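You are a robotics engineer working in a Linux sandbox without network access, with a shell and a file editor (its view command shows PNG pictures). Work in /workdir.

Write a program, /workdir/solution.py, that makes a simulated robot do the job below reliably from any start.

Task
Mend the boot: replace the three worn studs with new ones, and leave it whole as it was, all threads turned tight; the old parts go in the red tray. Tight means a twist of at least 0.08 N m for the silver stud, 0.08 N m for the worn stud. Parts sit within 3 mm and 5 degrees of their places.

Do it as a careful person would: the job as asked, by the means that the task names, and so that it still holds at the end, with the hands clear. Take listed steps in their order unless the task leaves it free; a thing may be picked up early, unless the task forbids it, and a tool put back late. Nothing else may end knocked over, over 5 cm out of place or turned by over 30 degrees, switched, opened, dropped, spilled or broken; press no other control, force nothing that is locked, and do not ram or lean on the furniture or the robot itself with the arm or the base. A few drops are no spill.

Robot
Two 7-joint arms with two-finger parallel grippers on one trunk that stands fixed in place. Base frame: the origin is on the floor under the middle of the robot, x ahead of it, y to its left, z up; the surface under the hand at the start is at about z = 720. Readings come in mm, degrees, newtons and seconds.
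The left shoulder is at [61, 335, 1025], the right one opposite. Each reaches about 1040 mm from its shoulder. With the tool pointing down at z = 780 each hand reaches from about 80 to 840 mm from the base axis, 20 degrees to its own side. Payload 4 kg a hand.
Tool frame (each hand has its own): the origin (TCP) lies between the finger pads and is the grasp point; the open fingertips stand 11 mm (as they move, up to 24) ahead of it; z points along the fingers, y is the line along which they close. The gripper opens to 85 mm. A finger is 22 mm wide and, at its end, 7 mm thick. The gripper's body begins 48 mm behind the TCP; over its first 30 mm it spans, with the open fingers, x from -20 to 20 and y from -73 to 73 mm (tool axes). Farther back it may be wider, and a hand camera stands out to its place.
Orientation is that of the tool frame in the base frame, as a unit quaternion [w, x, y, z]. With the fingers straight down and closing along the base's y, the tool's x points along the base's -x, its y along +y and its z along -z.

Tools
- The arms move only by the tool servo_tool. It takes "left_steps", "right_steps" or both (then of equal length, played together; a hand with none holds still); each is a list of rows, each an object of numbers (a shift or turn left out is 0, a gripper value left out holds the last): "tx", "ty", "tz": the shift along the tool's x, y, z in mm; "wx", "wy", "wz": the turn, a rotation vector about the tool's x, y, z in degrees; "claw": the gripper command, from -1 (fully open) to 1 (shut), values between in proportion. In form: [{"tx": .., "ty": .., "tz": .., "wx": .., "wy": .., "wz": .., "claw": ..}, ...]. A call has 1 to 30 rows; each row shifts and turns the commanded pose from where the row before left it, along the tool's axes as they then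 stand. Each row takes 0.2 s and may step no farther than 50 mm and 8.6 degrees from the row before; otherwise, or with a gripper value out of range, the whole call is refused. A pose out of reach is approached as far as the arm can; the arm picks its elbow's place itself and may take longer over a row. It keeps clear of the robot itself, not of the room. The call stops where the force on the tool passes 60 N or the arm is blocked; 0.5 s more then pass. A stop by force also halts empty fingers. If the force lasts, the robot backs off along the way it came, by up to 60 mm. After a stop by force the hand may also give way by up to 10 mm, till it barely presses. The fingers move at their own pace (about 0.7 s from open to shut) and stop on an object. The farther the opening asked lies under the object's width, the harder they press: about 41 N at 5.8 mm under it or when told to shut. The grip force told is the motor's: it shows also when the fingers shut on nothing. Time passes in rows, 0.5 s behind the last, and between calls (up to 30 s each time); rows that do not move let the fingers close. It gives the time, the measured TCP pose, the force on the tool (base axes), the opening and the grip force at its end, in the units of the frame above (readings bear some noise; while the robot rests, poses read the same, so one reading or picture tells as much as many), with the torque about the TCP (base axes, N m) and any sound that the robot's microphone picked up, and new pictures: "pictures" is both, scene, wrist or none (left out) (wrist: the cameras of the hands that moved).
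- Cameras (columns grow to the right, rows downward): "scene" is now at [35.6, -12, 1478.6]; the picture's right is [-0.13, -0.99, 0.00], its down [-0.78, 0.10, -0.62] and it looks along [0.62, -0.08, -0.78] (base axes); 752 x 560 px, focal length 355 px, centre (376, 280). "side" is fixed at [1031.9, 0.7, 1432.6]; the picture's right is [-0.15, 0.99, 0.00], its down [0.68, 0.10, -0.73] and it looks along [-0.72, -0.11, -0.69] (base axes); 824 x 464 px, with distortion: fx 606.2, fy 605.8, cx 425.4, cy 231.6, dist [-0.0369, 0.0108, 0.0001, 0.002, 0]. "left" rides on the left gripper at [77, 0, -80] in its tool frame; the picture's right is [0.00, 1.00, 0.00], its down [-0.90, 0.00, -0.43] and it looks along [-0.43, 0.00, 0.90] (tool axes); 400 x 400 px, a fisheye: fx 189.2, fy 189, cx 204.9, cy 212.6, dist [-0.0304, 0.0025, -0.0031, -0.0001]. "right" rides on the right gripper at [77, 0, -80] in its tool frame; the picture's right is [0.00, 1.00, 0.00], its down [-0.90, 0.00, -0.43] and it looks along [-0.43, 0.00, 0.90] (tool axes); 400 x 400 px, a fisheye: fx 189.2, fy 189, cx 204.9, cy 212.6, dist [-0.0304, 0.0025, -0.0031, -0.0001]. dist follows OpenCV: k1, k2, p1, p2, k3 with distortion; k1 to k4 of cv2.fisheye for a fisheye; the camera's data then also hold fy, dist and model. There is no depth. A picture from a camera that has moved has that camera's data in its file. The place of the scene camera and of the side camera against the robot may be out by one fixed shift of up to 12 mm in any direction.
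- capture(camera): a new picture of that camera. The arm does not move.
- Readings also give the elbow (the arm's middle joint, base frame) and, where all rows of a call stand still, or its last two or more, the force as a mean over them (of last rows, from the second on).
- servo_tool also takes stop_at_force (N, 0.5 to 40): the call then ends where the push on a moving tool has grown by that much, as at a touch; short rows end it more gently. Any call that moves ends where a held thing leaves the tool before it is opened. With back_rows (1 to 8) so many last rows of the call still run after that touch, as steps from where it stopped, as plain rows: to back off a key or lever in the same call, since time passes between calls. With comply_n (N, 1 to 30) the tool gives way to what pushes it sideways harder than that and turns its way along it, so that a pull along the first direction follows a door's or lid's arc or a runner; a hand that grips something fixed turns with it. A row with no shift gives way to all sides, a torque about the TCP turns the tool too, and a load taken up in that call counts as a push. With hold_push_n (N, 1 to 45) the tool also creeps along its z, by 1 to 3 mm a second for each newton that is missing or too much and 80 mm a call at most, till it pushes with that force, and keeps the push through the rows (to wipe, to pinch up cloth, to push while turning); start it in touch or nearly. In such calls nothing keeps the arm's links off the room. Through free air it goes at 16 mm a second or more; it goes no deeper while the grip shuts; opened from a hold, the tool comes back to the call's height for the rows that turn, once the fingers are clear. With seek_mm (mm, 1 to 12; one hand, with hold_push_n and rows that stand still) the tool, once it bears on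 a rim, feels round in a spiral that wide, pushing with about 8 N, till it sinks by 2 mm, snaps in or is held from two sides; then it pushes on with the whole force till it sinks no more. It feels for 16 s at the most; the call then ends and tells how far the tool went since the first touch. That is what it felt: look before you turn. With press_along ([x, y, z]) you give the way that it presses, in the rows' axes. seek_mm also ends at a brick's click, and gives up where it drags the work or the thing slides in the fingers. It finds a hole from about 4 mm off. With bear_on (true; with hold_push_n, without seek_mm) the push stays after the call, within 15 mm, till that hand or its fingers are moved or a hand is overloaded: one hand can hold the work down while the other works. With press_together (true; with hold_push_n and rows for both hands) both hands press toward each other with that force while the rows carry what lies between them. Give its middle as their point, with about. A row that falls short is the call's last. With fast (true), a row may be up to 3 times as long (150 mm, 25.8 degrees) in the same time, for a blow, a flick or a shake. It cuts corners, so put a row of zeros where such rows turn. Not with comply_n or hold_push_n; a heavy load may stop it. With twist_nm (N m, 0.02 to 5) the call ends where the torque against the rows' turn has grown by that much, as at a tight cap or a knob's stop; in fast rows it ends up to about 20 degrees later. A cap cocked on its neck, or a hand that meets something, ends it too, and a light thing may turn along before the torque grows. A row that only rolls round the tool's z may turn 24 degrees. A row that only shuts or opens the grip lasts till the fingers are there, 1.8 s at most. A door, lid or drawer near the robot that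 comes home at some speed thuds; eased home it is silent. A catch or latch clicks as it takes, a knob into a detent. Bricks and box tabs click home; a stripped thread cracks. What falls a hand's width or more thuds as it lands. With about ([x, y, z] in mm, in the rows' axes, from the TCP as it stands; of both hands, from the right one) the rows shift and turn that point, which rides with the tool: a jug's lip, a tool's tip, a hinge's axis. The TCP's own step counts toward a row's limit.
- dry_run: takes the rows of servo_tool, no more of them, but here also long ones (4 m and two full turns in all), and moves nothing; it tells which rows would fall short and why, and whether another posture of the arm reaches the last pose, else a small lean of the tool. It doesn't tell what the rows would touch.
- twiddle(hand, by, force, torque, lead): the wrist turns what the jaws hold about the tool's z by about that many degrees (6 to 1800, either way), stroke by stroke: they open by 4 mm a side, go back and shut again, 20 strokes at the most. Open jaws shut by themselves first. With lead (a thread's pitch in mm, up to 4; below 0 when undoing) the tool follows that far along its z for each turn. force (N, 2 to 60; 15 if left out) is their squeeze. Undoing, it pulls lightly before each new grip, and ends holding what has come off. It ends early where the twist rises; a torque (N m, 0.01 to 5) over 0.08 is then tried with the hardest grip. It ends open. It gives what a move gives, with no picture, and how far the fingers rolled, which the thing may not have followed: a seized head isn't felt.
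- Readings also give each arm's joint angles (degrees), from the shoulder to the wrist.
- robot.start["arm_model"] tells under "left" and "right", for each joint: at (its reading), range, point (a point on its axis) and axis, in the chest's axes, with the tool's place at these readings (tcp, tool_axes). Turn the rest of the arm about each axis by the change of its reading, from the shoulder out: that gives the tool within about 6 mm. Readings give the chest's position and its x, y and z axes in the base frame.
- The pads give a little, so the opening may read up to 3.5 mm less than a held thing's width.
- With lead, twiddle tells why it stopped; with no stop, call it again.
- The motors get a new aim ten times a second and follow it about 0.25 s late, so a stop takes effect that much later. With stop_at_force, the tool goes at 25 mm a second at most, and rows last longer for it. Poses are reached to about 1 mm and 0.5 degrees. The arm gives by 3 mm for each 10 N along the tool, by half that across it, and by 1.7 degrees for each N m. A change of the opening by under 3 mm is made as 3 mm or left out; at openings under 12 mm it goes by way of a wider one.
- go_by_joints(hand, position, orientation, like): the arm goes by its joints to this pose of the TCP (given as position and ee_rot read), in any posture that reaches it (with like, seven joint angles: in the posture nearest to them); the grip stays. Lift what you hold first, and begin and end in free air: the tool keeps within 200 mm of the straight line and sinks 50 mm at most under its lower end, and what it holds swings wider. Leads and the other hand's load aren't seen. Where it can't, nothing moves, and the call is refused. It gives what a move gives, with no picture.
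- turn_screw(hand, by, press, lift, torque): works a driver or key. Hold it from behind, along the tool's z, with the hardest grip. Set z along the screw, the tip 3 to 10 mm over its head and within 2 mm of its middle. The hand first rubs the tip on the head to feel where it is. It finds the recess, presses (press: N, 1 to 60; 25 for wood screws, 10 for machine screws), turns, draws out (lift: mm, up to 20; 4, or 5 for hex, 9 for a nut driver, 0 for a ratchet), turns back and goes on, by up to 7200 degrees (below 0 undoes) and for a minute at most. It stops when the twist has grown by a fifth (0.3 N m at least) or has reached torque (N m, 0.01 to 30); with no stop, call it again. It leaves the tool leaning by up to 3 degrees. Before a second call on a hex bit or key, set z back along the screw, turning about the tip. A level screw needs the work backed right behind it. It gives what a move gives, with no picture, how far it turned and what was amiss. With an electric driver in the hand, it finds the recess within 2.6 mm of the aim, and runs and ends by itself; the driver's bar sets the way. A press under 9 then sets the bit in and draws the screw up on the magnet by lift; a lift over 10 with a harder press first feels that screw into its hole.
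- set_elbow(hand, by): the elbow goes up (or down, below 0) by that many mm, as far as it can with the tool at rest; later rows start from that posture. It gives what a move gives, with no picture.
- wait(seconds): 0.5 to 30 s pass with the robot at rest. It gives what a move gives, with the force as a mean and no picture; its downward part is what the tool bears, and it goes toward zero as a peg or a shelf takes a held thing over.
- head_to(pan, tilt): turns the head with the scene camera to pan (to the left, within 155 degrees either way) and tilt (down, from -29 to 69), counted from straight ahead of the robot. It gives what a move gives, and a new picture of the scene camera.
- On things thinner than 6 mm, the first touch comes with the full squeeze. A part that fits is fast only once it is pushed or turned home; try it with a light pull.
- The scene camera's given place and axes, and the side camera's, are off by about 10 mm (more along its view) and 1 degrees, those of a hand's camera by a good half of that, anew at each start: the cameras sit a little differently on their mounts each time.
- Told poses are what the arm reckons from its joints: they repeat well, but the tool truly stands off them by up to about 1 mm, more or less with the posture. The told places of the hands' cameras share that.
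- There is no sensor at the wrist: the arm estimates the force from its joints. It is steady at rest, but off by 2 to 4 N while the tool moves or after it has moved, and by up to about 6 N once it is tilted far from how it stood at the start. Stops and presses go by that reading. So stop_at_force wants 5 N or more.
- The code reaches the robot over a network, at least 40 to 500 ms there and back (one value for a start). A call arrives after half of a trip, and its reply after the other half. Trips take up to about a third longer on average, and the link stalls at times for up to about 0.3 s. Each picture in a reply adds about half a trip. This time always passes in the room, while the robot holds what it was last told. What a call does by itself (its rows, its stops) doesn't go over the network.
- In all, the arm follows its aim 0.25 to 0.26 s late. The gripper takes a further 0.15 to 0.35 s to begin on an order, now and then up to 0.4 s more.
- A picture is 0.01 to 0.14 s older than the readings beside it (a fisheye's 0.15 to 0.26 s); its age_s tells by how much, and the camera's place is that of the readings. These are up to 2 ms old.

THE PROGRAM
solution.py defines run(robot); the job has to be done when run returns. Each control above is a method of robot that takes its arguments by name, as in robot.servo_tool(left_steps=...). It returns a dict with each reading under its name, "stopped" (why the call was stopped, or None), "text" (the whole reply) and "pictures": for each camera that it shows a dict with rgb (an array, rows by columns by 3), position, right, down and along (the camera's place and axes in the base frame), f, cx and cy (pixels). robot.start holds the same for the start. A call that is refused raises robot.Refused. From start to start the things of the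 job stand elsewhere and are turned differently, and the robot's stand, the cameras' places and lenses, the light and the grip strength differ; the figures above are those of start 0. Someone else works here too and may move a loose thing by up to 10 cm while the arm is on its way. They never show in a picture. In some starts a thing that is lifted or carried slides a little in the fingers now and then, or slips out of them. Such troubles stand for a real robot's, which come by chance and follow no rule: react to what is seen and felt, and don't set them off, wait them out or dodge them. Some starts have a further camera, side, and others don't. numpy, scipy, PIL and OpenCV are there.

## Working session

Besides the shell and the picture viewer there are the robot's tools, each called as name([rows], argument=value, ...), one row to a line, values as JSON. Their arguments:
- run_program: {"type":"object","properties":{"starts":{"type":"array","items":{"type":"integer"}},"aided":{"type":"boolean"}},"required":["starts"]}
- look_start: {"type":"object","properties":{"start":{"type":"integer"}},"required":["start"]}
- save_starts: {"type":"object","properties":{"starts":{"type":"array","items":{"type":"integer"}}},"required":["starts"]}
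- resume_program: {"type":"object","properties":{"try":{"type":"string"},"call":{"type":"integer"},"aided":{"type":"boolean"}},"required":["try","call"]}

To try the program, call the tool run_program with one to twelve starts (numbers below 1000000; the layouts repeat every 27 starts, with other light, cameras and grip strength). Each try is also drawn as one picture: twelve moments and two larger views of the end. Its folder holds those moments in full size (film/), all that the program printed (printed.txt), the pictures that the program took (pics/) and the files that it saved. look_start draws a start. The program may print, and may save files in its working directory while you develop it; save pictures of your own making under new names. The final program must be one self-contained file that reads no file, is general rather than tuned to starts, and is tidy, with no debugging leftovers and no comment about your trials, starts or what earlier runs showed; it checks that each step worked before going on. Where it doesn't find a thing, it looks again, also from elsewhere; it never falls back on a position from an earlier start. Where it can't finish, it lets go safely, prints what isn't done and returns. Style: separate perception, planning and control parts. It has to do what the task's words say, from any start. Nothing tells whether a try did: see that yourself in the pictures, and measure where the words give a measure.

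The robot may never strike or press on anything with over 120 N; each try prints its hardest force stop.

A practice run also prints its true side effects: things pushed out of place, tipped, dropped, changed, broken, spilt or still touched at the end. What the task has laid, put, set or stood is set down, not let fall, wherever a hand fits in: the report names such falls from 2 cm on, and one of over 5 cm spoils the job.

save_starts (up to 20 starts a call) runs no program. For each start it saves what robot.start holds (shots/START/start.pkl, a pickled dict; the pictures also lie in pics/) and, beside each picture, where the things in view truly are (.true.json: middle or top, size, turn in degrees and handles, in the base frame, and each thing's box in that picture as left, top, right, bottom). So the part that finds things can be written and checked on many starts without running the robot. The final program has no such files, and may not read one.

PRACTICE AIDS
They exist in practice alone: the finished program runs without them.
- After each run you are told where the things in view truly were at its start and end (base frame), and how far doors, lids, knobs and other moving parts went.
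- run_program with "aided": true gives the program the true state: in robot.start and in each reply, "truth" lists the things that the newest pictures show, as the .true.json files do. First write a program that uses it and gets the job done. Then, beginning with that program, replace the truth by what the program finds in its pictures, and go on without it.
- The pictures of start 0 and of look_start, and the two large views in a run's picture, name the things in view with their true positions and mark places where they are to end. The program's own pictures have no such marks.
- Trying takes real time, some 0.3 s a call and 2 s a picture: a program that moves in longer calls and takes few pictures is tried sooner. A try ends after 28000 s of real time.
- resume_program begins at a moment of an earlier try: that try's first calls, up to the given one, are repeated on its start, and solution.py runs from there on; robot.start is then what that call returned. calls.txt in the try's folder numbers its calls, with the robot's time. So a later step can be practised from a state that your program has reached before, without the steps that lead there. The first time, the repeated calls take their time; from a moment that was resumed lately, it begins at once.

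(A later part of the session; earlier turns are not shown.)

```bash
mkdir -p /workdir/src && cd /workdir/src && cat > 00_head.py <<'E'
"""Mend the boot: change its three worn studs for new ones.

The new studs lie about on their sides. Each is laid on the drilled block, taken from there with a leaning
hand and stood in one of the block's holes, where it can be gripped from above and screwed into the boot.

Parts of this file: measures, geometry, perception, planning, control, and the job itself.
Lengths are in mm, angles in degrees, forces in N; places are in the robot's base frame unless said otherwise.
"""
import itertools
import math
from dataclasses import dataclass, field

import cv2
import numpy as np
from scipy import ndimage
from scipy.optimize import least_squares, minimize
from scipy.spatial.transform import Rotation

# ======================================================================================================
# Measures of the things and of the robot
# ======================================================================================================

TABLE_ABOUT = 720.0                       # the true height is measured on the block
BOARD_TOP, PLATE_TOP, BLOCK_TOP, SOLE_TOP = 9.0, 17.0, 21.0, 132.0      # above the table

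# In the boot's frame: x runs from heel to toe, z is up.
SOLE_WIDTHS = np.array([                  # x, least y, greatest y
    (-144, -11, 5), (-135, -25, 19), (-115, -35, 29), (-90, -37, 31), (-60, -36, 28), (-20, -37, 23),
    (0, -40, 26), (30, -48, 38), (50, -50, 45), (80, -46.5, 46), (100, -39.5, 43), (120, -29, 33),
    (142.5, -12, 16)])
SOLE = np.vstack([SOLE_WIDTHS[:, [0, 1]], SOLE_WIDTHS[::-1, [0, 2]]])
SOCKETS = np.array([(92, -24.5), (92, 27.5), (35, -31.5), (35, 27.5), (-108, -21), (-108, 21)])
STRIPE = (-37.3, -5.3, 42.7, 8.0)         # boxes: middle x, middle y, half length, half width
PLATE = (0.0, 0.0, 121.0, 52.0)
BOARD = (0.0, -50.5, 260.0, 165.0)
BLOCK = (150.0, -150.5, 75.0, 45.0)
HOLES = np.array([(x, y, 0.0) for y in (-25, 25) for x in (-50, 0, 50)])    # in the block's frame

TRAY_HALF = (60.0, 45.0)
TRAY_RIM, TRAY_FLOOR, TRAY_WALL = 22.0, 4.0, 4.0

# A stud's frame: the origin is under the middle of its hexagon, z runs to its tip, y across two flats.
FLATS, CORNERS, HEX_HEIGHT = 17.0, 19.6, 9.0
PIN_LENGTH, PIN_RADIUS = 5.0, 2.2
CONE = {'new': (8.0, 7.0, 5.0), 'worn': (4.0, 7.0, 6.0)}      # length, radius at the hexagon, at the tip
PITCH = 1.0
WORN_STUDS = 3

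UPPER_ARM, FOREARM, WRIST_TO_TCP = 420.8, 314.4, 309.5
REACH = 724.0                             # from shoulder to wrist, short of a straight arm
FINGERTIP, PAD_HALF = 24.0, 11.0
FULLY_OPEN = 85.0


class Trouble(Exception):
    """A step did not work out."""
E
cat > 10_geometry.py <<'E'
# ======================================================================================================
# Geometry
# ======================================================================================================

UP = np.array([0.0, 0.0, 1.0])


def length(vectors):
    return np.linalg.norm(vectors, axis=-1)


def unit(vectors):
    return vectors / (length(vectors)[..., None] + 1e-12)


def spin(vector):
    """The rotation matrix of a rotation vector."""
    return cv2.Rodrigues(np.radians(np.asarray(vector, float)))[0]


def spin_vector(matrix):
    return Rotation.from_matrix(matrix).as_rotvec(degrees=True)


def level(angle):
    """The level unit vector with this azimuth."""
    return np.array([math.cos(math.radians(angle)), math.sin(math.radians(angle)), 0.0])


def azimuth(vector):
    return math.degrees(math.atan2(vector[1], vector[0]))


def angle_between(a, b):
    return math.degrees(math.acos(np.clip(unit(a) @ unit(b), -1, 1)))


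def wrap(angle, period=360):
    return (angle + period / 2) % period - period / 2


def apart(a, b):
    """Distance seen from above."""
    return length(np.asarray(a)[..., :2] - np.asarray(b)[..., :2])


def at_height(points, z):
    points = np.asarray(points, float)[..., :2]
    return np.concatenate([points, np.full(points.shape[:-1] + (1,), float(z))], axis=-1)


def box(x, y, half_x, half_y):
    return np.array([(x - half_x, y - half_y), (x + half_x, y - half_y),
                     (x + half_x, y + half_y), (x - half_x, y + half_y)])


def ring(radius, count=12, start=0.0):
    return radius * np.array([level(start + 360 * i / count)[:2] for i in range(count)])


def grid(xs, ys):
    return np.stack(np.meshgrid(xs, ys), axis=-1).astype(float)


class Pose:
    """A frame: its origin p and its axes, the columns of R."""

    def __init__(self, p, R):
        self.p, self.R = np.array(p, float), np.array(R, float)

    @classmethod
    def flat(cls, x, y, z, yaw):
        return cls((x, y, z), spin(yaw * UP))

    @property
    def yaw(self):
        return azimuth(self.R[:, 0])

    @property
    def z(self):
        return self.R[:, 2]

    def __call__(self, points):
        """From this frame into the base frame; points with two coordinates lie in its xy plane."""
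        points = np.asarray(points, float)
        return self.p + points @ self.R[:, :points.shape[-1]].T

    def __mul__(self, other):
        return Pose(self(other.p), self.R @ other.R)

    def local(self, points):
        return (points - self.p) @ self.R

    def inverse(self):
        return Pose(-self.p @ self.R, self.R.T)

    def shifted(self, by):
        return Pose(self.p + by, self.R)

    def turned(self, vector, about=None):
        about = self.p if about is None else about
        turn = spin(vector)
        return Pose(about + turn @ (self.p - about), turn @ self.R)

    def step_to(self, other):
        """The shift and the turn that lead to another pose, along this one's axes."""
        return self.local(other.p), spin_vector(self.R.T @ other.R)


def pointing(facing, lean=0.0, side_lean=0.0):
    """Axes of a tool that points down with its camera toward `facing`; a lean above 0 lifts the camera."""
    return spin(facing * UP) @ np.diag([1.0, -1.0, -1.0]) @ spin([0, lean, 0]) @ spin([side_lean, 0, 0])


def tool_with(point, at, R):
    """The tool pose with axes R that has `point` at the tool coordinates `at`."""
    return Pose(point - R @ np.asarray(at, float), R)


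def swing_and_facing(R):
    """Splits tool axes into a swing away from straight down and the facing before that swing."""
    swing = unit(np.cross(-UP, R[:, 2])) * angle_between(-UP, R[:, 2])
    return swing, azimuth(spin(-swing) @ R[:, 0])
E
cat > 20_view.py <<'E'
# ======================================================================================================
# Perception: pictures
# ======================================================================================================

class View:
    """A picture and the camera that took it.

    `mount` is the camera's error on its mount (a shift and a turn along its own axes); it is shared by
    all pictures of one camera. `tool` and `gap` tell where the gripper was, for a hand's camera.
    """

    def __init__(self, picture, mount=None, tool=None, gap=FULLY_OPEN):
        self.rgb = picture['rgb'].astype(np.float32)
        self.told = Pose(picture['position'], np.array([picture[k] for k in ('right', 'down', 'along')]).T)
        self.focal = np.array([picture['f'], picture.get('fy', picture['f'])])
        self.centre = np.array([picture['cx'], picture['cy']])
        self.fisheye = picture['dist'] if picture.get('model') == 'fisheye' else None
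        self.tool, self.gap = tool, gap
        self.remount(np.zeros(6) if mount is None else mount)

    def remount(self, mount):
        self.camera = self.told * Pose(mount[:3], spin(mount[3:]))
        self.derived = {}

    def project(self, points):
        seen = self.camera.local(points)
        across = length(seen[..., :2]) + 1e-9
        angle = np.arctan2(across, seen[..., 2])
        if self.fisheye is None:
            radius = np.tan(np.minimum(angle, 1.5))
        else:
            angle = np.minimum(angle, 1.5)
            radius = angle * np.polyval([*self.fisheye[::-1], 1], angle ** 2)
        return self.centre + self.focal * seen[..., :2] * (radius / across)[..., None]

    def sample(self, image, points):
        """The values of an image of this view where it shows the points."""
        pixels = self.project(points).astype(np.float32)
        flat = pixels.reshape(-1, 2)
        width = 1024
        padded = np.resize(flat, (math.ceil(len(flat) / width), width, 2))
        values = cv2.remap(image, padded, None, cv2.INTER_LINEAR)
        return values.reshape(-1, *image.shape[2:])[:len(flat)].reshape(pixels.shape[:-1] + image.shape[2:])

    def layer(self, make):
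        """An image derived from this one by `make`, computed once."""
        if make not in self.derived:
            self.derived[make] = make(self)
        return self.derived[make]

    def shows(self, points):
        return self.sample(self.layer(open_part), points) > 0.99

    def pixel_size(self, point):
        return length(point - self.camera.p) / self.focal[0]


def open_part(view):
    """1 where the picture shows the room, 0 on its rim and on the gripper."""
    mask = np.zeros(view.rgb.shape[:2], np.uint8)
    mask[2:-2, 2:-2] = 1
    if view.fisheye is not None:
        rows, columns = np.indices(mask.shape)
        mask[np.hypot(columns - view.centre[0], rows - view.centre[1]) > view.focal[0] * 1.0] = 0
    if view.tool is not None:
        for part in gripper_parts(view.gap):
            outline = cv2.convexHull(view.project(view.tool(part)).round().astype(np.int32))
            cv2.fillConvexPoly(mask, outline, 0)
            cv2.polylines(mask, [outline], True, 0, 3)
    return mask.astype(np.float32)


def gripper_parts(gap):
    """The corners of the convex pieces of the gripper, in tool axes."""
    half = gap / 2
    tip = FINGERTIP - 13 * max(0.0, (gap - 36) / (FULLY_OPEN - 36)) ** 2
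    finger = [(tip, PAD_HALF, half, half + 7.5), (tip - 7, 12, half, half + 14), (tip - 38, 13, half, half + 15),
              (tip - 51, 20, min(half, 25), min(half + 32, 70)), (-66, 20, 0, max(65, min(half + 32, 73))),
              (-90, 36, 0, 42)]
    return [np.array([(x * half_x, side * y, z) for z, half_x, *ys in pair for y in ys for x in (-1, 1)])
            for pair in zip(finger, finger[1:]) for side in (-1, 1)]


def blur(image, sigma):
    return cv2.GaussianBlur(image, (0, 0), sigma)


def drawn(shape, pixels, value=1.0, onto=None):
    """A polygon filled into an image; its corners are given in pixels."""
    onto = np.zeros(shape, np.float32) if onto is None else onto
    return cv2.fillPoly(onto, [np.round(pixels * 16).astype(np.int32)], value, shift=4)
E
cat > 22_boot.py <<'E'
# ======================================================================================================
# Perception: the boot, the block and the tray
# ======================================================================================================

def sole_pattern(yaw, cell):
    """How bright the sole and its surroundings look from above, and the part of that image which counts."""
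    size = 2 * math.ceil(165 / cell) + 1

    def pixels(outline):
        return Pose.flat(0, 0, 0, yaw)(outline)[:, :2] / cell + size // 2

    pattern = drawn((size, size), pixels(SOLE))
    reach = 2 * round(16 / cell) + 1
    counts = cv2.dilate(pattern, cv2.getStructuringElement(cv2.MORPH_ELLIPSE, (reach, reach)))
    drawn(None, pixels(box(*STRIPE)), 0.4, pattern)
    for socket in SOCKETS:
        drawn(None, pixels(socket + ring(9)), 0.4, pattern)
    return blur(pattern, 0.7), counts


def match_sole(view, z, xs, ys, yaws):
    """The best match of the sole in one picture: (score, pose)."""
    cell = xs[1] - xs[0]
    margin = math.ceil(165 / cell)
    wide = [np.arange(-margin, len(values) + margin) * cell + values[0] for values in (xs, ys)]
    points = at_height(grid(*wide), z)
    shown = view.shows(points).astype(np.float32)
    blue = view.sample(view.rgb, points)[..., 2] * shown

    def summed(image, kernel):
        return cv2.matchTemplate(image, kernel, cv2.TM_CCORR)

    best = (0.0, None)
    for yaw in yaws:
        pattern, counts = sole_pattern(yaw, cell)
        pattern *= counts
        area = summed(shown, counts) + 1
        sum_blue, sum_pattern = summed(blue, counts), summed(shown, pattern)
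        together = summed(blue, pattern) - sum_blue * sum_pattern / area
        spread_blue = summed(blue ** 2, counts) - sum_blue ** 2 / area
        spread_pattern = summed(shown, pattern ** 2) - sum_pattern ** 2 / area
        score = together / np.sqrt((np.abs(spread_blue) + 100 * area) * (np.abs(spread_pattern) + 1))
        score *= np.sqrt(area / counts.sum())
        row, column = np.unravel_index(score.argmax(), score.shape)
        if score[row, column] > best[0]:
            best = (float(score[row, column]), Pose.flat(xs[column], ys[row], z, yaw))
    return best


def search_boot(view, z):
    """Searches one picture for the boot anywhere within reach: (score, pose of its sole)."""
    score, pose = match_sole(view, z, np.arange(300, 950, 6.0), np.arange(-750, 750, 6.0), range(0, 360, 8))
    if pose is None:
        return score, pose
    near = np.arange(-9, 9.1, 3)
    return match_sole(view, z, pose.p[0] + near, pose.p[1] + near, pose.yaw + np.arange(-6, 7, 2))
E
cd /workdir; cat > build.sh <<'E'
#!/bin/bash
# build.sh [hook files...]: joins src/*.py into lib.py, and lib.py plus hooks into solution.py
cd /workdir
python - "$@" <<'P'
import glob,sys
s='\n\n\n'.join(open(f).read().strip('\n') for f in sorted(glob.glob('src/*.py')))+'\n'
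open('dev/lib.py','w').write(s)
if sys.argv[1:]!=['lib']:
    open('solution.py','w').write(s+''.join('\n\n'+open(f).read() for f in sys.argv[1:]))
P
E
chmod +x build.sh; ./build.sh lib
cat > dev/t_boot0.py <<'E'
import sys,pickle,json,glob,time
from lib import *
def truth(n):
    th={}
    for f in glob.glob(f'/workdir/shots/{n}/pics/*.true.json'):
        for t in json.load(open(f))['things']: th[(t['name'],tuple(t.get('centre',t.get('top'))))]=t
    return list(th.values())
for n in range(27):
    s=pickle.load(open(f'/workdir/shots/{n}/start.pkl','rb'))
    T=[t for t in truth(n) if 'stud' in t['name'] and t.get('centre',[0,0,0])[2]>850]
    c=np.mean([t['centre'] for t in T],0)
    t0=time.time()
    sc,p=search_boot(View(s['pictures']['scene']),852)
    print(n,round(sc,2),p.p.round(),round(p.yaw),'err',(p(SOCKETS).mean(0)-c)[:2].round(),round(time.time()-t0,1))
E
cd dev; python t_boot0.py
```

```text
0 0.68 [657.   0. 852.] -90 err [-8. 15.] 0.3
1 0.78 [678. -12. 852.] -90 err [13.  3.] 0.3
2 0.78 [666. -36. 852.] -92 err [  0. -21.] 0.3
3 0.81 [ 600. -432.  852.] 92 err [15.  3.] 0.3
4 0.75 [639.  24. 852.] -90 err [-26. -11.] 0.3
5 0.76 [678.   0. 852.] -90 err [13. 15.] 0.3
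6 0.81 [ 591. -435.  852.] 92 err [6. 0.] 0.3
7 0.77 [ 723. -117.  852.] -90 err [ 8. -2.] 0.3
8 0.77 [642. -24. 852.] -90 err [-23.  -9.] 0.3
9 0.78 [ 564. -426.  852.] 90 err [-21.   9.] 0.3
10 0.66 [675.  -3. 852.] -90 err [10. 12.] 0.3
11 0.79 [672. -21. 852.] -90 err [ 7. -6.] 0.3
12 0.8 [681.   3. 852.] -90 err [16. 18.] 0.3
13 0.79 [678.  -9. 852.] -90 err [13.  6.] 0.3
14 0.74 [696.   9. 852.] -90 err [31. 24.] 0.3
15 0.8 [ 753. -261.  852.] -134 err [10.  8.] 0.3
16 0.78 [672. -39. 852.] -90 err [  7. -24.] 0.3
17 0.81 [672. -12. 852.] -90 err [7. 3.] 0.3
18 0.72 [ 618. -477.  852.] 90 err [ 33. -42.] 0.3
19 0.77 [ 675. -129.  852.] -88 err [ 10. -14.] 0.3
20 0.78 [687.   3. 852.] -90 err [22. 18.] 0.3
21 0.8 [ 693. -129.  852.] -90 err [ 28. -14.] 0.3
22 0.77 [ 681. -222.  852.] -90 err [16. -7.] 0.3
23 0.77 [675. -12. 852.] -90 err [10.  3.] 0.2
24 0.77 [ 564. -411.  852.] 90 err [-21.  24.] 0.2
25 0.79 [660.  30. 852.] -90 err [-5. -5.] 0.2
26 0.77 [687.  39. 852.] -90 err [22.  4.] 0.2
```

```bash
cd /workdir/src && cat > 30_room.py <<'E'
# ======================================================================================================
# Planning: what stands where, what the arm can reach and the ways there
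# ======================================================================================================

@dataclass
class Bench:
    """What is known of the work place. The boot's pose is that of its sole, the block's that of its top."""
    table: float
    boot: Pose
    block: Pose
    tray: Pose = None
    loose: list = field(default_factory=list)

    def surfaces(self):
        """The level tops that a stud may lie on, as (outline, height), lowest first."""
        tops = [(self.boot(box(*BOARD)), self.table + BOARD_TOP)]
        if self.tray:
            tops.append((self.tray(box(0, 0, *TRAY_HALF)), self.tray.p[2] + TRAY_FLOOR))
        return tops + [(self.boot(box(*PLATE)), self.table + PLATE_TOP),
                       (self.block(box(0, 0, *BLOCK[2:])), self.block.p[2]), (self.boot(SOLE), self.boot.p[2])]

    def solids(self, without=None):
        """All obstacles as upright prisms (outline, height), but for the stud at `without`."""
        prisms = self.surfaces() + [(self.boot(SOLE * (1.03, 1.1)), self.boot.p[2])]
        if self.tray:
            (a, b), half = TRAY_HALF, TRAY_WALL / 2
            walls = [box(s * (a - half), 0, half, b) for s in (-1, 1)] + [box(0, s * (b - half), a, half) for s in (-1, 1)]
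            prisms += [(self.tray(wall), self.tray.p[2] + TRAY_RIM) for wall in walls]
        studs = [(place, 10, place[2] + 17) for place in self.boot(SOCKETS)]
        studs += [(stud.middle, 12, stud.middle[2] + 12) for stud in self.loose]
        return prisms + [(place[:2] + ring(radius), top) for place, radius, top in studs
                         if without is None or apart(place, without) > 12]

    def height_at(self, place, on_boot=False):
        tops = self.surfaces()[:None if on_boot else -1]
        return max([self.table] + [top for outline, top in tops if inside(outline, place) >= 0])


def inside(outline, place):
    """How far a place lies inside an outline; below 0 outside."""
    return cv2.pointPolygonTest(outline[:, :2].astype(np.float32), (float(place[0]), float(place[1])), True)


class Room:
    """Distances to the obstacles on the bench."""
    SIZE = 1000

    def __init__(self, bench, without=None):
        self.floor = bench.table
        self.corner = bench.boot.p[:2] - self.SIZE / 2
        self.layers = []
        free = np.ones((self.SIZE, self.SIZE), np.uint8)
        prisms = sorted(bench.solids(without), key=lambda prism: -prism[1])
        for top, group in itertools.groupby(prisms, key=lambda prism: round(prism[1])):
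            for outline, _ in group:
                drawn(None, outline[:, :2] - self.corner, 0, free)
            self.layers.append((top, cv2.distanceTransform(free, cv2.DIST_L2, 5)))
        self.top = self.layers[0][0]

    def distance(self, points, above=-np.inf):
        """From points to the nearest obstacle that is higher than `above`."""
        cells = np.clip(points[..., :2] - self.corner + 0.5, 0, self.SIZE - 1).astype(int)
        z = points[..., 2]
        nearest = z - self.floor if self.floor > above else np.full(z.shape, 1000.0)
        for top, aside in self.layers:
            if top > above:
                nearest = np.minimum(nearest, np.hypot(aside[cells[..., 1], cells[..., 0]], np.maximum(z - top, 0)))
        return nearest

    def in_sight(self, eye, target, size=10.0):
        along = np.arange(3 * size, length(eye - target), 5.0)
        return self.distance(target + along[:, None] * unit(eye - target)).min() > size


def hand_balls(gap):
    """Balls (x, y, z, radius) in tool axes that mark the skin of the gripper, its camera and the wrist."""
    points = []
    for part in gripper_parts(gap):
        lower, upper = part[:4], part[4:]
        spacing = 6 if lower[0, 2] > 0 else 13
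        for share in np.linspace(0, 1, math.ceil((lower[0, 2] - upper[0, 2]) / spacing) + 1):
            corners = lower + share * (upper - lower)
            points += [*corners, *(corners[[0, 1, 2]] + corners[[2, 3, 3]]) / 2]
    points += itertools.product((-54, -40), (-17, 0, 17), (-84, -104, -123))
    balls = [(*point, 0) for point in points] + [(84, 0, -94, 26), (50, 0, -105, 22)]
    balls += [(47, y, -162, 30) for y in (-25, 25)]
    return np.array(balls + [(0, 0, z, 46) for z in np.linspace(-125, -WRIST_TO_TCP, 7)])


class Linkage:
    """The reach of one arm, reckoned with its elbow up."""
    ROLL_LIMIT = 160.0

    def __init__(self, shoulder):
        self.shoulder = np.array(shoulder, float)

    def outward(self, place):
        return azimuth(np.asarray(place)[:2] - self.shoulder[:2])

    @staticmethod
    def wrist(pose):
        return pose.p - WRIST_TO_TCP * pose.z

    def stretch(self, pose):
        return length(self.wrist(pose) - self.shoulder)

    def elbow(self, pose):
        along = unit(self.wrist(pose) - self.shoulder)
        span = min(self.stretch(pose), UPPER_ARM + FOREARM - 1)
        foot = (span ** 2 + UPPER_ARM ** 2 - FOREARM ** 2) / (2 * span)
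        return self.shoulder + foot * along + math.sqrt(max(UPPER_ARM ** 2 - foot ** 2, 0)) * unit(UP - along[2] * along)

    def wrist_angles(self, pose):
        """The wrist's bend and its roll; the roll is 0 with the camera facing away from the elbow."""
        forearm = unit(self.wrist(pose) - self.elbow(pose)) @ pose.R
        return math.degrees(math.acos(np.clip(forearm[2], -1, 1))), azimuth(forearm)

    def reaches(self, pose):
        bend, roll = self.wrist_angles(pose)
        return self.stretch(pose) <= REACH and 20 < bend < 110 and abs(roll) <= self.ROLL_LIMIT

    def within_reach(self, pose, about=None):
        """The pose, leaned toward the shoulder as far as it takes to reach it."""
        axis = level(self.outward(pose.p) - 90)
        for lean in range(0, 50, 2):
            leaned = pose.turned(lean * axis, about)
            if self.stretch(leaned) <= REACH:
                break
        return leaned

    def clearance(self, room, poses, gap, above=-np.inf):
        """The least distance of the hand and the forearm from the obstacles, over all poses."""
        balls = hand_balls(gap)
        shares = np.linspace(0.15, 0.9, 6)[:, None]
        centres = np.array([np.vstack([pose(balls[:, :3]), self.wrist(pose) * (1 - shares) + self.elbow(pose) * shares])
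                            for pose in poses])
        return (room.distance(centres, above) - np.r_[balls[:, 3], np.full(len(shares), 46)]).min()

    def column(self, pose, z):
        """The poses from this one straight up to the height z, kept within reach."""
        rise = max(z - pose.p[2], 0)
        return [self.within_reach(pose.shifted(height * UP)) for height in np.linspace(0, rise, math.ceil(rise / 30) + 1)]

    def glide(self, start, goal):
        """Poses along the straight line to the goal, turning the way round that the wrist allows."""
        (swing, facing), (goal_swing, goal_facing) = swing_and_facing(start.R), swing_and_facing(goal.R)
        roll_change = self.wrist_angles(goal)[1] - self.wrist_angles(start)[1]
        turn = roll_change + wrap(goal_facing - facing - roll_change)
        count = max(1, math.ceil(length(goal.p - start.p) / 40), math.ceil(math.hypot(turn, length(goal_swing - swing)) / 8))
        return [self.within_reach(Pose(start.p + share * (goal.p - start.p),
                                       spin(swing + share * (goal_swing - swing)) @ pointing(facing + share * turn)))
                for share in np.linspace(0, 1, count + 1)]

    def route(self, room, start, goal, gap, margin=18.0):
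        """A way up, across and down, as low as the obstacles allow: a list of legs."""
        margin = min([margin] + [0.9 * self.clearance(room, [end], gap) for end in (start, goal)])
        lowest = max(start.p[2], goal.p[2])
        for z in (None, *np.arange(lowest, max(lowest, room.top) + 160, 20)):
            up, down = ([end] if z is None else self.column(end, z) for end in (start, goal))
            across = self.glide(up[-1], down[-1])
            dense = [Pose((a.p + b.p) / 2, a.R) for a, b in zip(across, across[1:])] + across
            needed = margin if length(up[-1].p - down[-1].p) < 30 else max(margin, 15)
            if self.clearance(room, dense, gap) >= max(needed, 4):
                return [leg for leg in (up[1:], across[1:], down[-2::-1]) if leg]
        raise Trouble('there is no free way to the next pose')


def pose_to_view(linkage, spot):
    """The tool pose that has its camera at `spot`, facing outward and looking straight down."""
    return linkage.within_reach(tool_with(spot, (77, 0, -80), pointing(linkage.outward(spot), 25)))


def poses_round(linkage, room, target, gap, rolls=(-110, 0, 110), nearest=60):
    """Tool poses that show the target from near by and from different sides."""
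    chosen = []
    for roll in rolls:
        for depth, extra, ahead in itertools.product(range(nearest, 220, 25), (0, -20, 20, -40, 40), (25, 60, 0)):
            R = pointing(linkage.outward(target) + roll + extra)
            pose = linkage.within_reach(tool_with(target, (ahead, 0, depth), R), target)
            if (linkage.reaches(pose) and room.in_sight(pose((77, 0, -80)), target)
                    and linkage.clearance(room, linkage.column(pose, room.top + 50), gap) > 15):
                chosen.append(pose)
                break
    return chosen
E
cat > 40_arm.py <<'E'
# ======================================================================================================
# Control: moving one arm
# ======================================================================================================

class Arm:
    """One arm: its latest readings, the pose it was last told, and its basic moves."""

    def __init__(self, robot, side):
        self.robot, self.side = robot, side
        start = robot.start
        shoulder = np.array(start['arm_model'][side]['point'][1]) @ np.array(start['chest axes'])
        self.linkage = Linkage(shoulder + start['chest position'])
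        self.mount = None
        self.read(start)
        self.aim = self.pose

    def read(self, reply):
        w, x, y, z = reply[self.side + '_ee_rot']
        self.pose = Pose(reply[self.side + '_position'], Rotation.from_quat([x, y, z, w]).as_matrix())
        self.gap = reply[self.side + '_finger_gap']
        self.force = np.array(reply[self.side + '_ft_force'])
        self.elbow = np.array(reply[self.side + '_elbow'])
        self.roll = reply[self.side + '_joint angles'][6] * (1 if self.side == 'right' else -1)

    def rows_to(self, pose):
        """The rows that take the commanded pose to this one."""
        shift, turn = self.aim.step_to(pose)
        rolling = length(turn[:2]) < 0.02 and length(shift[:2]) < 0.02
        if rolling:
            shift[:2] = turn[:2] = 0
        count = max(1, math.ceil(length(shift) / 48), math.ceil(length(turn) / (12.05 if rolling else 8.5)))
        rows = []
        for i in range(count):
            step = shift @ spin(turn * i / count) / count
            rows.append(dict(zip(('tx', 'ty', 'tz', 'wx', 'wy', 'wz'), map(float, [*step, *turn / count]))))
        self.aim = self.aim * Pose(shift, spin(turn))
        return rows

    def play(self, steps, **options):
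        """Goes through steps: a pose to go to, a number for an opening, or None to rest for a row.

        Returns why the arm was stopped, or None.
        """
        rows = []
        for step in steps:
            if isinstance(step, Pose):
                rows += self.rows_to(step)
            else:
                rows.append({} if step is None else {'claw': float(1 - 2 * step / FULLY_OPEN)})
        for first in range(0, len(rows), 30):
            reply = self.robot.servo_tool(**{self.side + '_steps': rows[first:first + 30]}, **options)
            self.read(reply)
            if reply['stopped']:
                self.aim = self.pose
                return reply['stopped']
        return None

    def move(self, steps, **options):
        """Plays steps that end in free air, where the measured pose corrects the commanded one."""
        stopped = self.play(steps, **options)
        shift, turn = self.pose.step_to(self.aim)
        self.aim = self.pose * Pose(shift * min(0.6, 0.7 / (length(shift) + 1e-9)),
                                    spin(turn * min(0.6, 0.3 / (length(turn) + 1e-9))))
        return stopped

    def settle(self, pose, within=0.5):
        for _ in range(3):
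            shift, turn = self.pose.step_to(pose)
            if length(shift) < within and length(turn) < 0.6:
                break
            self.move([pose, None])

    def travel(self, room, goal, gap=None):
        """Goes to a pose in free air, round the obstacles, and sets the opening if one is given."""
        legs = self.linkage.route(room, self.aim, goal, max(self.gap, gap or 0))
        steps = [step for leg in legs for step in (*leg, None)]
        stopped = self.move(([] if gap is None or abs(gap - self.gap) < 2 else [gap]) + steps + [None])
        shift, turn = self.pose.step_to(goal)
        if length(shift) > 8 or length(turn) > 4:
            raise Trouble(f'the {self.side} hand did not get where it was sent ({stopped})')

    def line(self, goal, step):
        """Poses along the straight line from the commanded pose, at most `step` apart."""
        count = max(1, math.ceil(length(goal.p - self.aim.p) / step))
        return [Pose(self.aim.p + (goal.p - self.aim.p) * (i + 1) / count, goal.R) for i in range(count)]

    def feel(self, goal, force=6.0, step=1.0):
        """Goes slowly toward a pose and tells whether it touched something on the way."""
        return self.play(self.line(goal, step), stop_at_force=force) is not None

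    def look(self):
        picture = self.robot.capture(camera=self.side)['pictures'][self.side]
        return View(picture, self.mount, self.pose, self.gap)
E
cat > /workdir/dev/hook_log.py <<'E'
# ---- dev only: logging wrapper
import pickle, traceback, time
class Spy:
    def __init__(s, robot):
        s._r = robot; s.start = robot.start; s.Refused = robot.Refused; s.log = []; s.tag = ''; s.last = dict(robot.start); s.verbose = True
    def __getattr__(s, name):
        f = getattr(s._r, name)
        def call(**k):
            o = f(**k)
            s.last.update({a: b for a, b in o.items() if a not in ('pictures', 'truth', 'text')})
            for cam, pic in (o.get('pictures') or {}).items():
                s.log.append(dict(tag=s.tag, cam=cam, pic=pic, truth=o.get('truth'), state={a: b for a, b in s.last.items() if a.startswith(('left', 'right', 'time'))}))
            if s.verbose and name != 'capture':
                h = k.get('hand') or ('left' if 'left_steps' in k else 'right')
                print('  .', name[:5], h[0], len(k.get(h + '_steps', [])), {a: b for a, b in k.items() if 'steps' not in a and a != 'hand'} or '', 't', o.get('time_s'), o.get(h + '_position'), 'F', o.get(h + '_ft_force'), 'Mz', (o.get(h + '_moment') or [0] * 3)[2], 'g', o.get(h + '_finger_gap'), 'J', [round(v) for v in o.get(h + '_joint angles', [])], (o['stopped'] or '')[:110], o.get('sound') or '')
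            return o
        return call
    def save(s): pickle.dump(s.log, open('log.pkl', 'wb'))
E
cat > /workdir/dev/hook_data.py <<'E'
def run(robot):
    spy = Spy(robot)
    try: collect(spy)
    except Exception: traceback.print_exc(file=__import__('sys').stdout)
    finally: spy.save()
@dataclass
class Blob:
    middle: np.ndarray
def collect(robot):
    arms = {s: Arm(robot, s) for s in ('left', 'right')}
    robot.log.append(dict(tag='scene', cam='scene', pic=robot.start['pictures']['scene'], truth=robot.start.get('truth'), state={}))
    score, boot = search_boot(View(robot.start['pictures']['scene']), 852)
    def bench_of(boot): return Bench(720, boot, boot * Pose.flat(*BLOCK[:2], BLOCK_TOP - SOLE_TOP, 0))
    bench = bench_of(boot); room = Room(bench)
    L, arm = arms['left'], arms['right']; K = arm.linkage
    L.travel(room, Pose((300, 450, 1080), pointing(180)))
    def see(tag, pose, gap=None):
        arm.travel(room, pose, gap); robot.tag = tag
        b, r = K.wrist_angles(arm.pose); print(tag, 'bend', round(b), 'roll', round(r), 'stretch', round(K.stretch(arm.pose)), 'elbow off', (arm.elbow - K.elbow(arm.pose)).round(), 'err', (arm.pose.p - pose.p).round(1))
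        return arm.look()
    v = see('over', pose_to_view(K, at_height(boot.p - 60 * level(K.outward(boot.p)), 1080)))
    score, boot = search_boot(v, 852); print('boot', score, boot.p, boot.yaw)
    bench = bench_of(boot); room = Room(bench)
    seen = {}
    for a, b in [(-170, 125), (0, 125), (170, 125), (170, -150), (0, -150), (-170, -150)]:
        t = boot((a, b)); t = t - 35 * level(K.outward(t))
        see('survey', pose_to_view(K, at_height(t, 1030)))
    c = bench.block.p
    for roll, lean, ahead, depth in [(0, 25, 60, 70), (-130, 0, 20, 80), (-50, -15, 0, 85), (50, 20, 50, 70), (130, 0, 20, 80)]:
        see('block', K.within_reach(tool_with(c, (ahead, 0, depth), pointing(K.outward(c) + roll, lean)), c))
    for e in robot.log:
        for t in e['truth'] or []: seen[(t['name'], tuple(t.get('centre', ())))] = t
    studs = [t for t in seen.values() if t['name'] == 'silver stud' and t['centre'][2] < 800]
    bench.loose = [Blob(np.array(t['centre'])) for t in studs]
    for t in seen.values():
        if t['name'] == 'red tray': bench.tray = Pose.flat(*t['centre'][:2], 729, t['yaw'])
    room = Room(bench)
    for i, t in enumerate(studs):
        c = np.array(t['centre']) + np.random.uniform(-3, 3, 3) * (1, 1, 0)
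        for pose in poses_round(K, Room(bench, c), c, 36)[::1 if i % 2 else -1]: see(f'stud{i}', pose, 36)
    worn = [t for t in seen.values() if t['name'] == 'worn stud']
    c = np.array(worn[int(robot.start['right_position'][0]) % len(worn)]['centre'])
    for pose in poses_round(K, Room(bench, c), c, 36, nearest=55): see('worn', pose, 36)
E
cd /workdir; ./build.sh dev/hook_log.py dev/hook_data.py; python -c "import solution"
```

```text
(no output)
```

run_program(starts=[4,18], aided=true)

```text
start 4: the program ran to its end; ended at 43 s after 18 calls; force stops 0; side effects: none; picture: runs/012_start4/film.png
truly, at the start (base frame, mm): silver stud middle [520.0, -206.0, 737.0], turned 83.0 degrees; silver stud middle [686.0, 143.0, 858.0], turned -90.0 degrees; silver stud middle [634.0, 0.0, 858.0], turned -90.0 degrees; silver stud middle [767.0, 76.0, 737.0], turned -62.0 degrees; silver stud middle [624.0, -136.0, 737.0], turned -34.0 degrees; silver stud middle [693.0, -57.0, 858.0], turned -90.0 degrees; worn stud middle [644.0, 143.0, 856.0], turned -90.0 degrees; worn stud middle [693.0, 0.0, 856.0], turned -90.0 degrees; worn stud middle [641.0, -57.0, 856.0], turned -90.0 degrees; stud tray top [512.0, 72.0, 733.0], turned 127.0 degrees; red tray middle [512.0, 72.0, 740.0], turned 127.0 degrees; blue football boot middle [665.0, 35.0, 790.0], turned -90.0 degrees
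truly, at the end (base frame, mm): silver stud middle [520.0, -206.0, 737.0], turned 83.0 degrees; silver stud middle [686.0, 143.0, 858.0], turned -90.0 degrees; silver stud middle [634.0, 0.0, 858.0], turned -90.0 degrees; silver stud middle [767.0, 76.0, 737.0], turned -62.0 degrees; silver stud middle [624.0, -136.0, 737.0], turned -34.0 degrees; silver stud middle [693.0, -57.0, 858.0], turned -90.0 degrees; worn stud middle [644.0, 143.0, 856.0], turned -90.0 degrees; worn stud middle [693.0, 0.0, 856.0], turned -90.0 degrees; worn stud middle [641.0, -57.0, 856.0], turned -90.0 degrees; stud tray top [512.0, 72.0, 733.0], turned 127.0 degrees; red tray middle [512.0, 72.0, 740.0], turned 127.0 degrees; stud changing board middle [615.0, 35.0, 730.0], turned -90.0 degrees; blue football boot middle [665.0, 35.0, 790.0], turned -90.0 degrees; lasted black shoe middle [515.0, 640.0, 786.0], turned -90.0 degrees; soling cradle middle [515.0, 640.0, 754.0], turned -90.0 degrees
1, -5, -47, 102, -4, 82, -45]  
  . servo l 17  t 11.1 [300.0, 449.2, 1079.2] F [2.1, -0.9, 2.4] Mz 0.05 g 85.2 J [-85, -8, -49, 105, -6, 80, -143]  
  . servo r 21  t 16.0 [557.4, -26.5, 975.1] F [0.5, -0.2, -0.8] Mz 0.05 g 85.2 J [13, 28, -28, 94, 22, 38, -18]  
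over bend 36 roll 0 stretch 510 elbow off [ 38. -54.  -6.] err [ 0.1 -0.2  0.1]
boot 0.7524035573005676 [663.  36. 852.] -89.99999999999999
  . servo r 9  t 19.4 [730.7, 163.6, 924.5] F [0.5, 0.4, -0.4] Mz -0.07 g 85.2 J [32, 66, -24, 26, 25, 63, -6]  
survey bend 64 roll 0 stretch 720 elbow off [ 24. -29.   1.] err [-0.2 -0.2 -0.5]
  . servo r 6  t 21.7 [724.7, 4.0, 925.2] F [-0.2, 0.4, -0.2] Mz 0.1 g 85.2 J [16, 51, -24, 59, 25, 49, -14]  
survey bend 47 roll 0 stretch 643 elbow off [ 32. -54.  -8.] err [0.  0.1 0.2]
  . servo r 6  t 24.1 [719.8, -153.3, 924.9] F [0.1, -0.3, -0.8] Mz -0.05 g 85.2 J [3, 42, -21, 76, 22, 41, -15]  
survey bend 39 roll 0 stretch 585 elbow off [ 19. -57.  -6.] err [ 0.3 -0.5 -0.1]
  . servo r 9  t 27.1 [448.4, -163.1, 925.3] F [0.0, -0.7, -0.5] Mz 0.2 g 85.2 J [0, 13, -27, 126, 22, 19, -20]  
survey bend 18 roll -1 stretch 347 elbow off [ 18. -35.  -1.] err [ 0.4 -0.5  0.3]
  . servo r 6  t 29.4 [457.7, -7.9, 924.2] F [1.1, -1.4, -0.9] Mz 0.14 g 85.2 J [19, 23, -26, 111, 28, 25, -25]  
survey bend 23 roll -1 stretch 426 elbow off [ 42. -45.  -5.] err [-0.2  0.9 -0.8]
  . servo r 7  t 31.9 [467.1, 152.0, 924.9] F [1.0, -0.6, -1.7] Mz 0.13 g 85.2 J [32, 38, -29, 88, 31, 36, -24]  
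survey bend 33 roll 0 stretch 537 elbow off [ 67. -49. -10.] err [-0.1  0.3 -0.1]
  . servo r 30  t 39.0 [446.8, -59.2, 823.0] F [1.7, -0.1, 0.1] Mz 0.15 g 85.2 J [-1, 43, -53, 124, 94, 34, 163]  
  . servo r 15  t 42.6 [437.3, -141.2, 782.5] F [0.2, 0.3, -1.4] Mz 0.06 g 85.2 J [27, 34, -1, 136, 174, 15, 176]  
Traceback (most recent call last):
  File "solution.py", line 638, in run
    try: collect(spy)
         ~~~~~~~^^^^^
  File "solution.py", line 665, in collect
    see('block', K.within_reach(tool_with(c, (ahead, 0, depth), pointing(K.outward(c) + roll, lean)), c))
    ~~~^^^^^^^^^^^^^^^^^^^^^^^^^^^^^^^^^^^^^^^^^^^^^^^^^^^^^^^^^^^^^^^^^^^^^^^^^^^^^^^^^^^^^^^^^^^^^^^^^^
  File "solution.py", line 653, in see
    arm.travel(room, pose, gap); robot.tag = tag
    ~~~~~~~~~~^^^^^^^^^^^^^^^^^
  File "solution.py", line 600, in travel
    raise Trouble(f'the {self.side} hand did not get where it was sent ({stopped})')
<run_path>.Trouble: the right hand did not get where it was sent (None)

start 18: the program ran to its end; ended at 40 s after 17 calls; force stops 0; side effects: stud boot is still touched; picture: runs/012_start18/film.png
truly, at the start (base frame, mm): silver stud middle [496.0, -325.0, 737.0], turned -51.0 degrees; silver stud middle [564.0, -543.0, 858.0], turned 90.0 degrees; silver stud middle [616.0, -400.0, 858.0], turned 90.0 degrees; silver stud middle [672.0, -321.0, 737.0], turned -132.0 degrees; silver stud middle [704.0, -444.0, 737.0], turned 143.0 degrees; silver stud middle [557.0, -343.0, 858.0], turned 90.0 degrees; worn stud middle [606.0, -543.0, 856.0], turned 90.0 degrees; worn stud middle [557.0, -400.0, 856.0], turned 90.0 degrees; worn stud middle [609.0, -343.0, 856.0], turned 90.0 degrees; stud tray top [725.0, -544.0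, 733.0], turned 172.0 degrees; blue football boot middle [585.0, -435.0, 790.0], turned 90.0 degrees; new rubber outsole middle [630.0, -770.0, 731.0], turned 0.0 degrees; stud changing board middle [635.0, -435.0, 730.0], turned 90.0 degrees; red tray middle [725.0, -544.0, 740.0], turned 172.0 degrees; order sheet middle [330.0, -840.0, 720.0], its own corners [[231.0, -777.0, 720.0], [220.0, -881.0, 720.0], [429.0, -903.0, 720.0], [440.0, -799.0, 721.0]], 100% lying open
truly, at the end (base frame, mm): silver stud middle [496.0, -325.0, 737.0], turned -51.0 degrees; silver stud middle [564.0, -543.0, 858.0], turned 90.0 degrees; silver stud middle [616.0, -400.0, 858.0], turned 90.0 degrees; silver stud middle [672.0, -321.0, 737.0], turned -132.0 degrees; silver stud middle [704.0, -444.0, 737.0], turned 143.0 degrees; silver stud middle [557.0, -343.0, 858.0], turned 90.0 degrees; worn stud middle [606.0, -543.0, 856.0], turned 90.0 degrees; worn stud middle [557.0, -400.0, 856.0], turned 90.0 degrees; worn stud middle [609.0, -343.0, 856.0], turned 90.0 degrees; stud tray top [725.0, -544.0, 733.0], turned 172.0 degrees; stud changing board middle [635.0, -435.0, 730.0], turned 90.0 degrees; blue football boot middle [585.0, -435.0, 790.0], turned 90.0 degrees; red tray middle [725.0, -544.0, 740.0], turned 172.0 degrees
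  . servo l 30  t 7.0 [352.2, 296.1, 1102.9] F [0.4, 0.5, 1.0] Mz -0.03 g 85.1 J [40, -4, 31, 99, 2, 84, -69]  
  . servo l 17  t 11.4 [300.3, 449.8, 1078.4] F [-1.1, -0.2, 1.8] Mz 0.09 g 85.1 J [19, -9, 39, 107, 6, 80, -161]  
  . servo r 23  t 16.9 [524.7, -453.3, 974.4] F [1.8, -0.7, 1.9] Mz 0.17 g 85.1 J [-18, 13, -3, 112, 0, 30, 0]  
over bend 30 roll 0 stretch 419 elbow off [-1. -5. -1.] err [-0.3  0.1 -0.6]
boot 0.6860763430595398 [ 585. -429.  852.] 90.0
  . servo r 7  t 20.2 [400.1, -559.7, 925.0] F [0.1, -0.9, 1.0] Mz 0.3 g 85.1 J [-32, 10, 4, 129, -5, 17, 6]  
survey bend 17 roll 0 stretch 332 elbow off [1. 2. 0.] err [-0.6  0.3  0. ]
  . servo r 6  t 23.0 [391.1, -413.1, 925.1] F [1.5, 1.1, 1.7] Mz 0.06 g 85.1 J [-20, 1, -6, 139, -1, 15, 2]  
survey bend 15 roll -2 stretch 277 elbow off [-0. -1. -1.] err [ 0.2 -0.3  0.1]
  . servo r 6  t 25.8 [390.3, -272.2, 925.1] F [1.6, -1.9, 1.4] Mz 0.29 g 85.1 J [-8, 1, -17, 139, -4, 15, 5]  
survey bend 15 roll 2 stretch 274 elbow off [-0. -2.  0.] err [0.  0.  0.1]
  . servo r 9  t 29.2 [665.0, -267.5, 925.0] F [-0.9, -0.3, 2.4] Mz 0.23 g 85.1 J [-1, 32, -11, 93, 11, 30, -9]  
survey bend 30 roll 0 stretch 511 elbow off [  4. -29.  -1.] err [ 0.5 -0.6  0. ]
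  . servo r 6  t 32.0 [665.1, -419.5, 925.6] F [-0.4, -0.5, 1.9] Mz 0.15 g 85.1 J [-14, 32, -8, 92, 8, 32, -6]  
survey bend 31 roll 0 stretch 516 elbow off [ -3. -22.  -1.] err [ 0.4 -0.3  0.6]
  . servo r 6  t 34.8 [668.8, -573.9, 925.4] F [1.0, 0.1, -0.4] Mz 0.01 g 85.1 J [-25, 37, -4, 83, 4, 35, -3]  
survey bend 35 roll 0 stretch 554 elbow off [ -6. -14.  -1.] err [-0.1 -0.7  0.4]
  . servo r 16  t 39.6 [658.8, -284.3, 796.3] F [5.9, 0.6, 26.2] Mz 0.39 g 85.1 J [2, 44, -3, 100, 12, 14, -9]  
Traceback (most recent call last):
  File "solution.py", line 638, in run
    try: collect(spy)
         ~~~~~~~^^^^^
  File "solution.py", line 665, in collect
    see('block', K.within_reach(tool_with(c, (ahead, 0, depth), pointing(K.outward(c) + roll, lean)), c))
    ~~~^^^^^^^^^^^^^^^^^^^^^^^^^^^^^^^^^^^^^^^^^^^^^^^^^^^^^^^^^^^^^^^^^^^^^^^^^^^^^^^^^^^^^^^^^^^^^^^^^^
  File "solution.py", line 653, in see
    arm.travel(room, pose, gap); robot.tag = tag
    ~~~~~~~~~~^^^^^^^^^^^^^^^^^
  File "solution.py", line 600, in travel
    raise Trouble(f'the {self.side} hand did not get where it was sent ({stopped})')
<run_path>.Trouble: the right hand did not get where it was sent (None)
```

```bash
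cd /workdir && python - <<'E'
import re
s=open('src/30_room.py').read()
a=s.index('    def wrist_angles'); b=s.index('    def clearance')
s=s[:a]+'''    def wrist_angles(self, pose):
        """The wrist's three angles: the forearm's twist, the bend, and the roll (0: camera facing outward)."""
        elbow = self.elbow(pose)
        forearm = unit(self.wrist(pose) - elbow)
        hinge = unit(np.cross(elbow - self.shoulder, forearm))
        twist = azimuth((pose.z @ np.cross(hinge, forearm), pose.z @ hinge))
        return twist, angle_between(forearm, pose.z), azimuth(forearm @ pose.R)

    def roll(self, pose):
        return self.wrist_angles(pose)[2]

    def reaches(self, pose):
        twist, bend, roll = self.wrist_angles(pose)
        return self.stretch(pose) <= REACH and abs(twist) < 130 and 30 < bend < 110 and abs(roll) <= self.ROLL_LIMIT

    def within_reach(self, pose, about=None):
        """The pose, leaned as far as it takes to keep both the elbow and the wrist from going straight."""
        too_far = self.stretch(pose) > REACH
        axis = level(self.outward(pose.p) + (-90 if too_far else 90))
        for lean in range(0, 50, 2):
            leaned = pose.turned(lean * axis, about)
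            twist, bend, _ = self.wrist_angles(leaned)
            if self.stretch(leaned) <= REACH if too_far else bend > 30 and abs(twist) < 130:
                break
        return leaned

'''+s[b:]
s=s.replace("self.wrist_angles(goal)[1] - self.wrist_angles(start)[1]","self.roll(goal) - self.roll(start)")
s=s.replace('''        margin = min([margin] + [0.9 * self.clearance(room, [end], gap) for end in (start, goal)])
''','''        if self.clearance(room, [goal], gap) < 2:
            raise Trouble('there is no room for the hand at the next pose')
        margin = min([margin] + [0.9 * self.clearance(room, [end], gap) for end in (start, goal)])
''')
s=s.replace("return linkage.within_reach(tool_with(spot, (77, 0, -80), pointing(linkage.outward(spot), 25)))","return linkage.within_reach(tool_with(spot, CAMERA, pointing(linkage.outward(spot), 25)), spot)")
s=s.replace("pose((77, 0, -80))","pose(CAMERA)")
open('src/30_room.py','w').write(s)
s=open('src/00_head.py').read()
s=s.replace("FULLY_OPEN = 85.0\n","FULLY_OPEN = 85.0\nCAMERA = (77.0, 0.0, -80.0)               # in tool axes\n")
open('src/00_head.py','w').write(s)
s=open('dev/hook_log.py').read()
s=s.replace("class Spy:","""import builtins
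_out = []
def note(*a): _out.append(' '.join(str(v) for v in a))
class Spy:""").replace("print('  .'","note('  .'").replace("def save(s): pickle.dump(s.log, open('log.pkl', 'wb'))","def save(s): pickle.dump(s.log, open('log.pkl', 'wb')); open('trace.txt', 'w').write('\\n'.join(_out) + '\\n')")
open('dev/hook_log.py','w').write(s)
s=open('dev/hook_data.py').read()
s=s.replace("Pose((300, 450, 1080), pointing(180))","Pose((450, 520, 1020), pointing(25))")
s=s.replace("b, r = K.wrist_angles(arm.pose); print(tag, 'bend'","w, b, r = K.wrist_angles(arm.pose); note(tag, 'twist', round(w), 'bend'").replace("print('boot'","note('boot'")
a=s.index("    for roll, lean, ahead"); b=s.index("    for e in robot.log")
s=s[:a]+'''    for pose in poses_round(K, room, c, 36, (-135, -45, 45, 135), 85): see('block', pose, 36)
    c = c + (0, 0, FINGERTIP)
    R = min((pointing(K.outward(c) + r) for r in (0, 45, 90, 135)), key=lambda R: -min(K.clearance(room, [Pose(c, R)], 20, 750), 20))
    arm.travel(room, Pose(c + 10 * UP, R), 14); arm.feel(Pose(c - 8 * UP, R)); note('touch', arm.pose.p[2] - FINGERTIP, arm.force); arm.move([arm.pose.shifted(30 * UP)])
'''+s[b:]
open('dev/hook_data.py','w').write(s)
E
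./build.sh dev/hook_log.py dev/hook_data.py; python -c "import solution"
```

```text
(no output)
```

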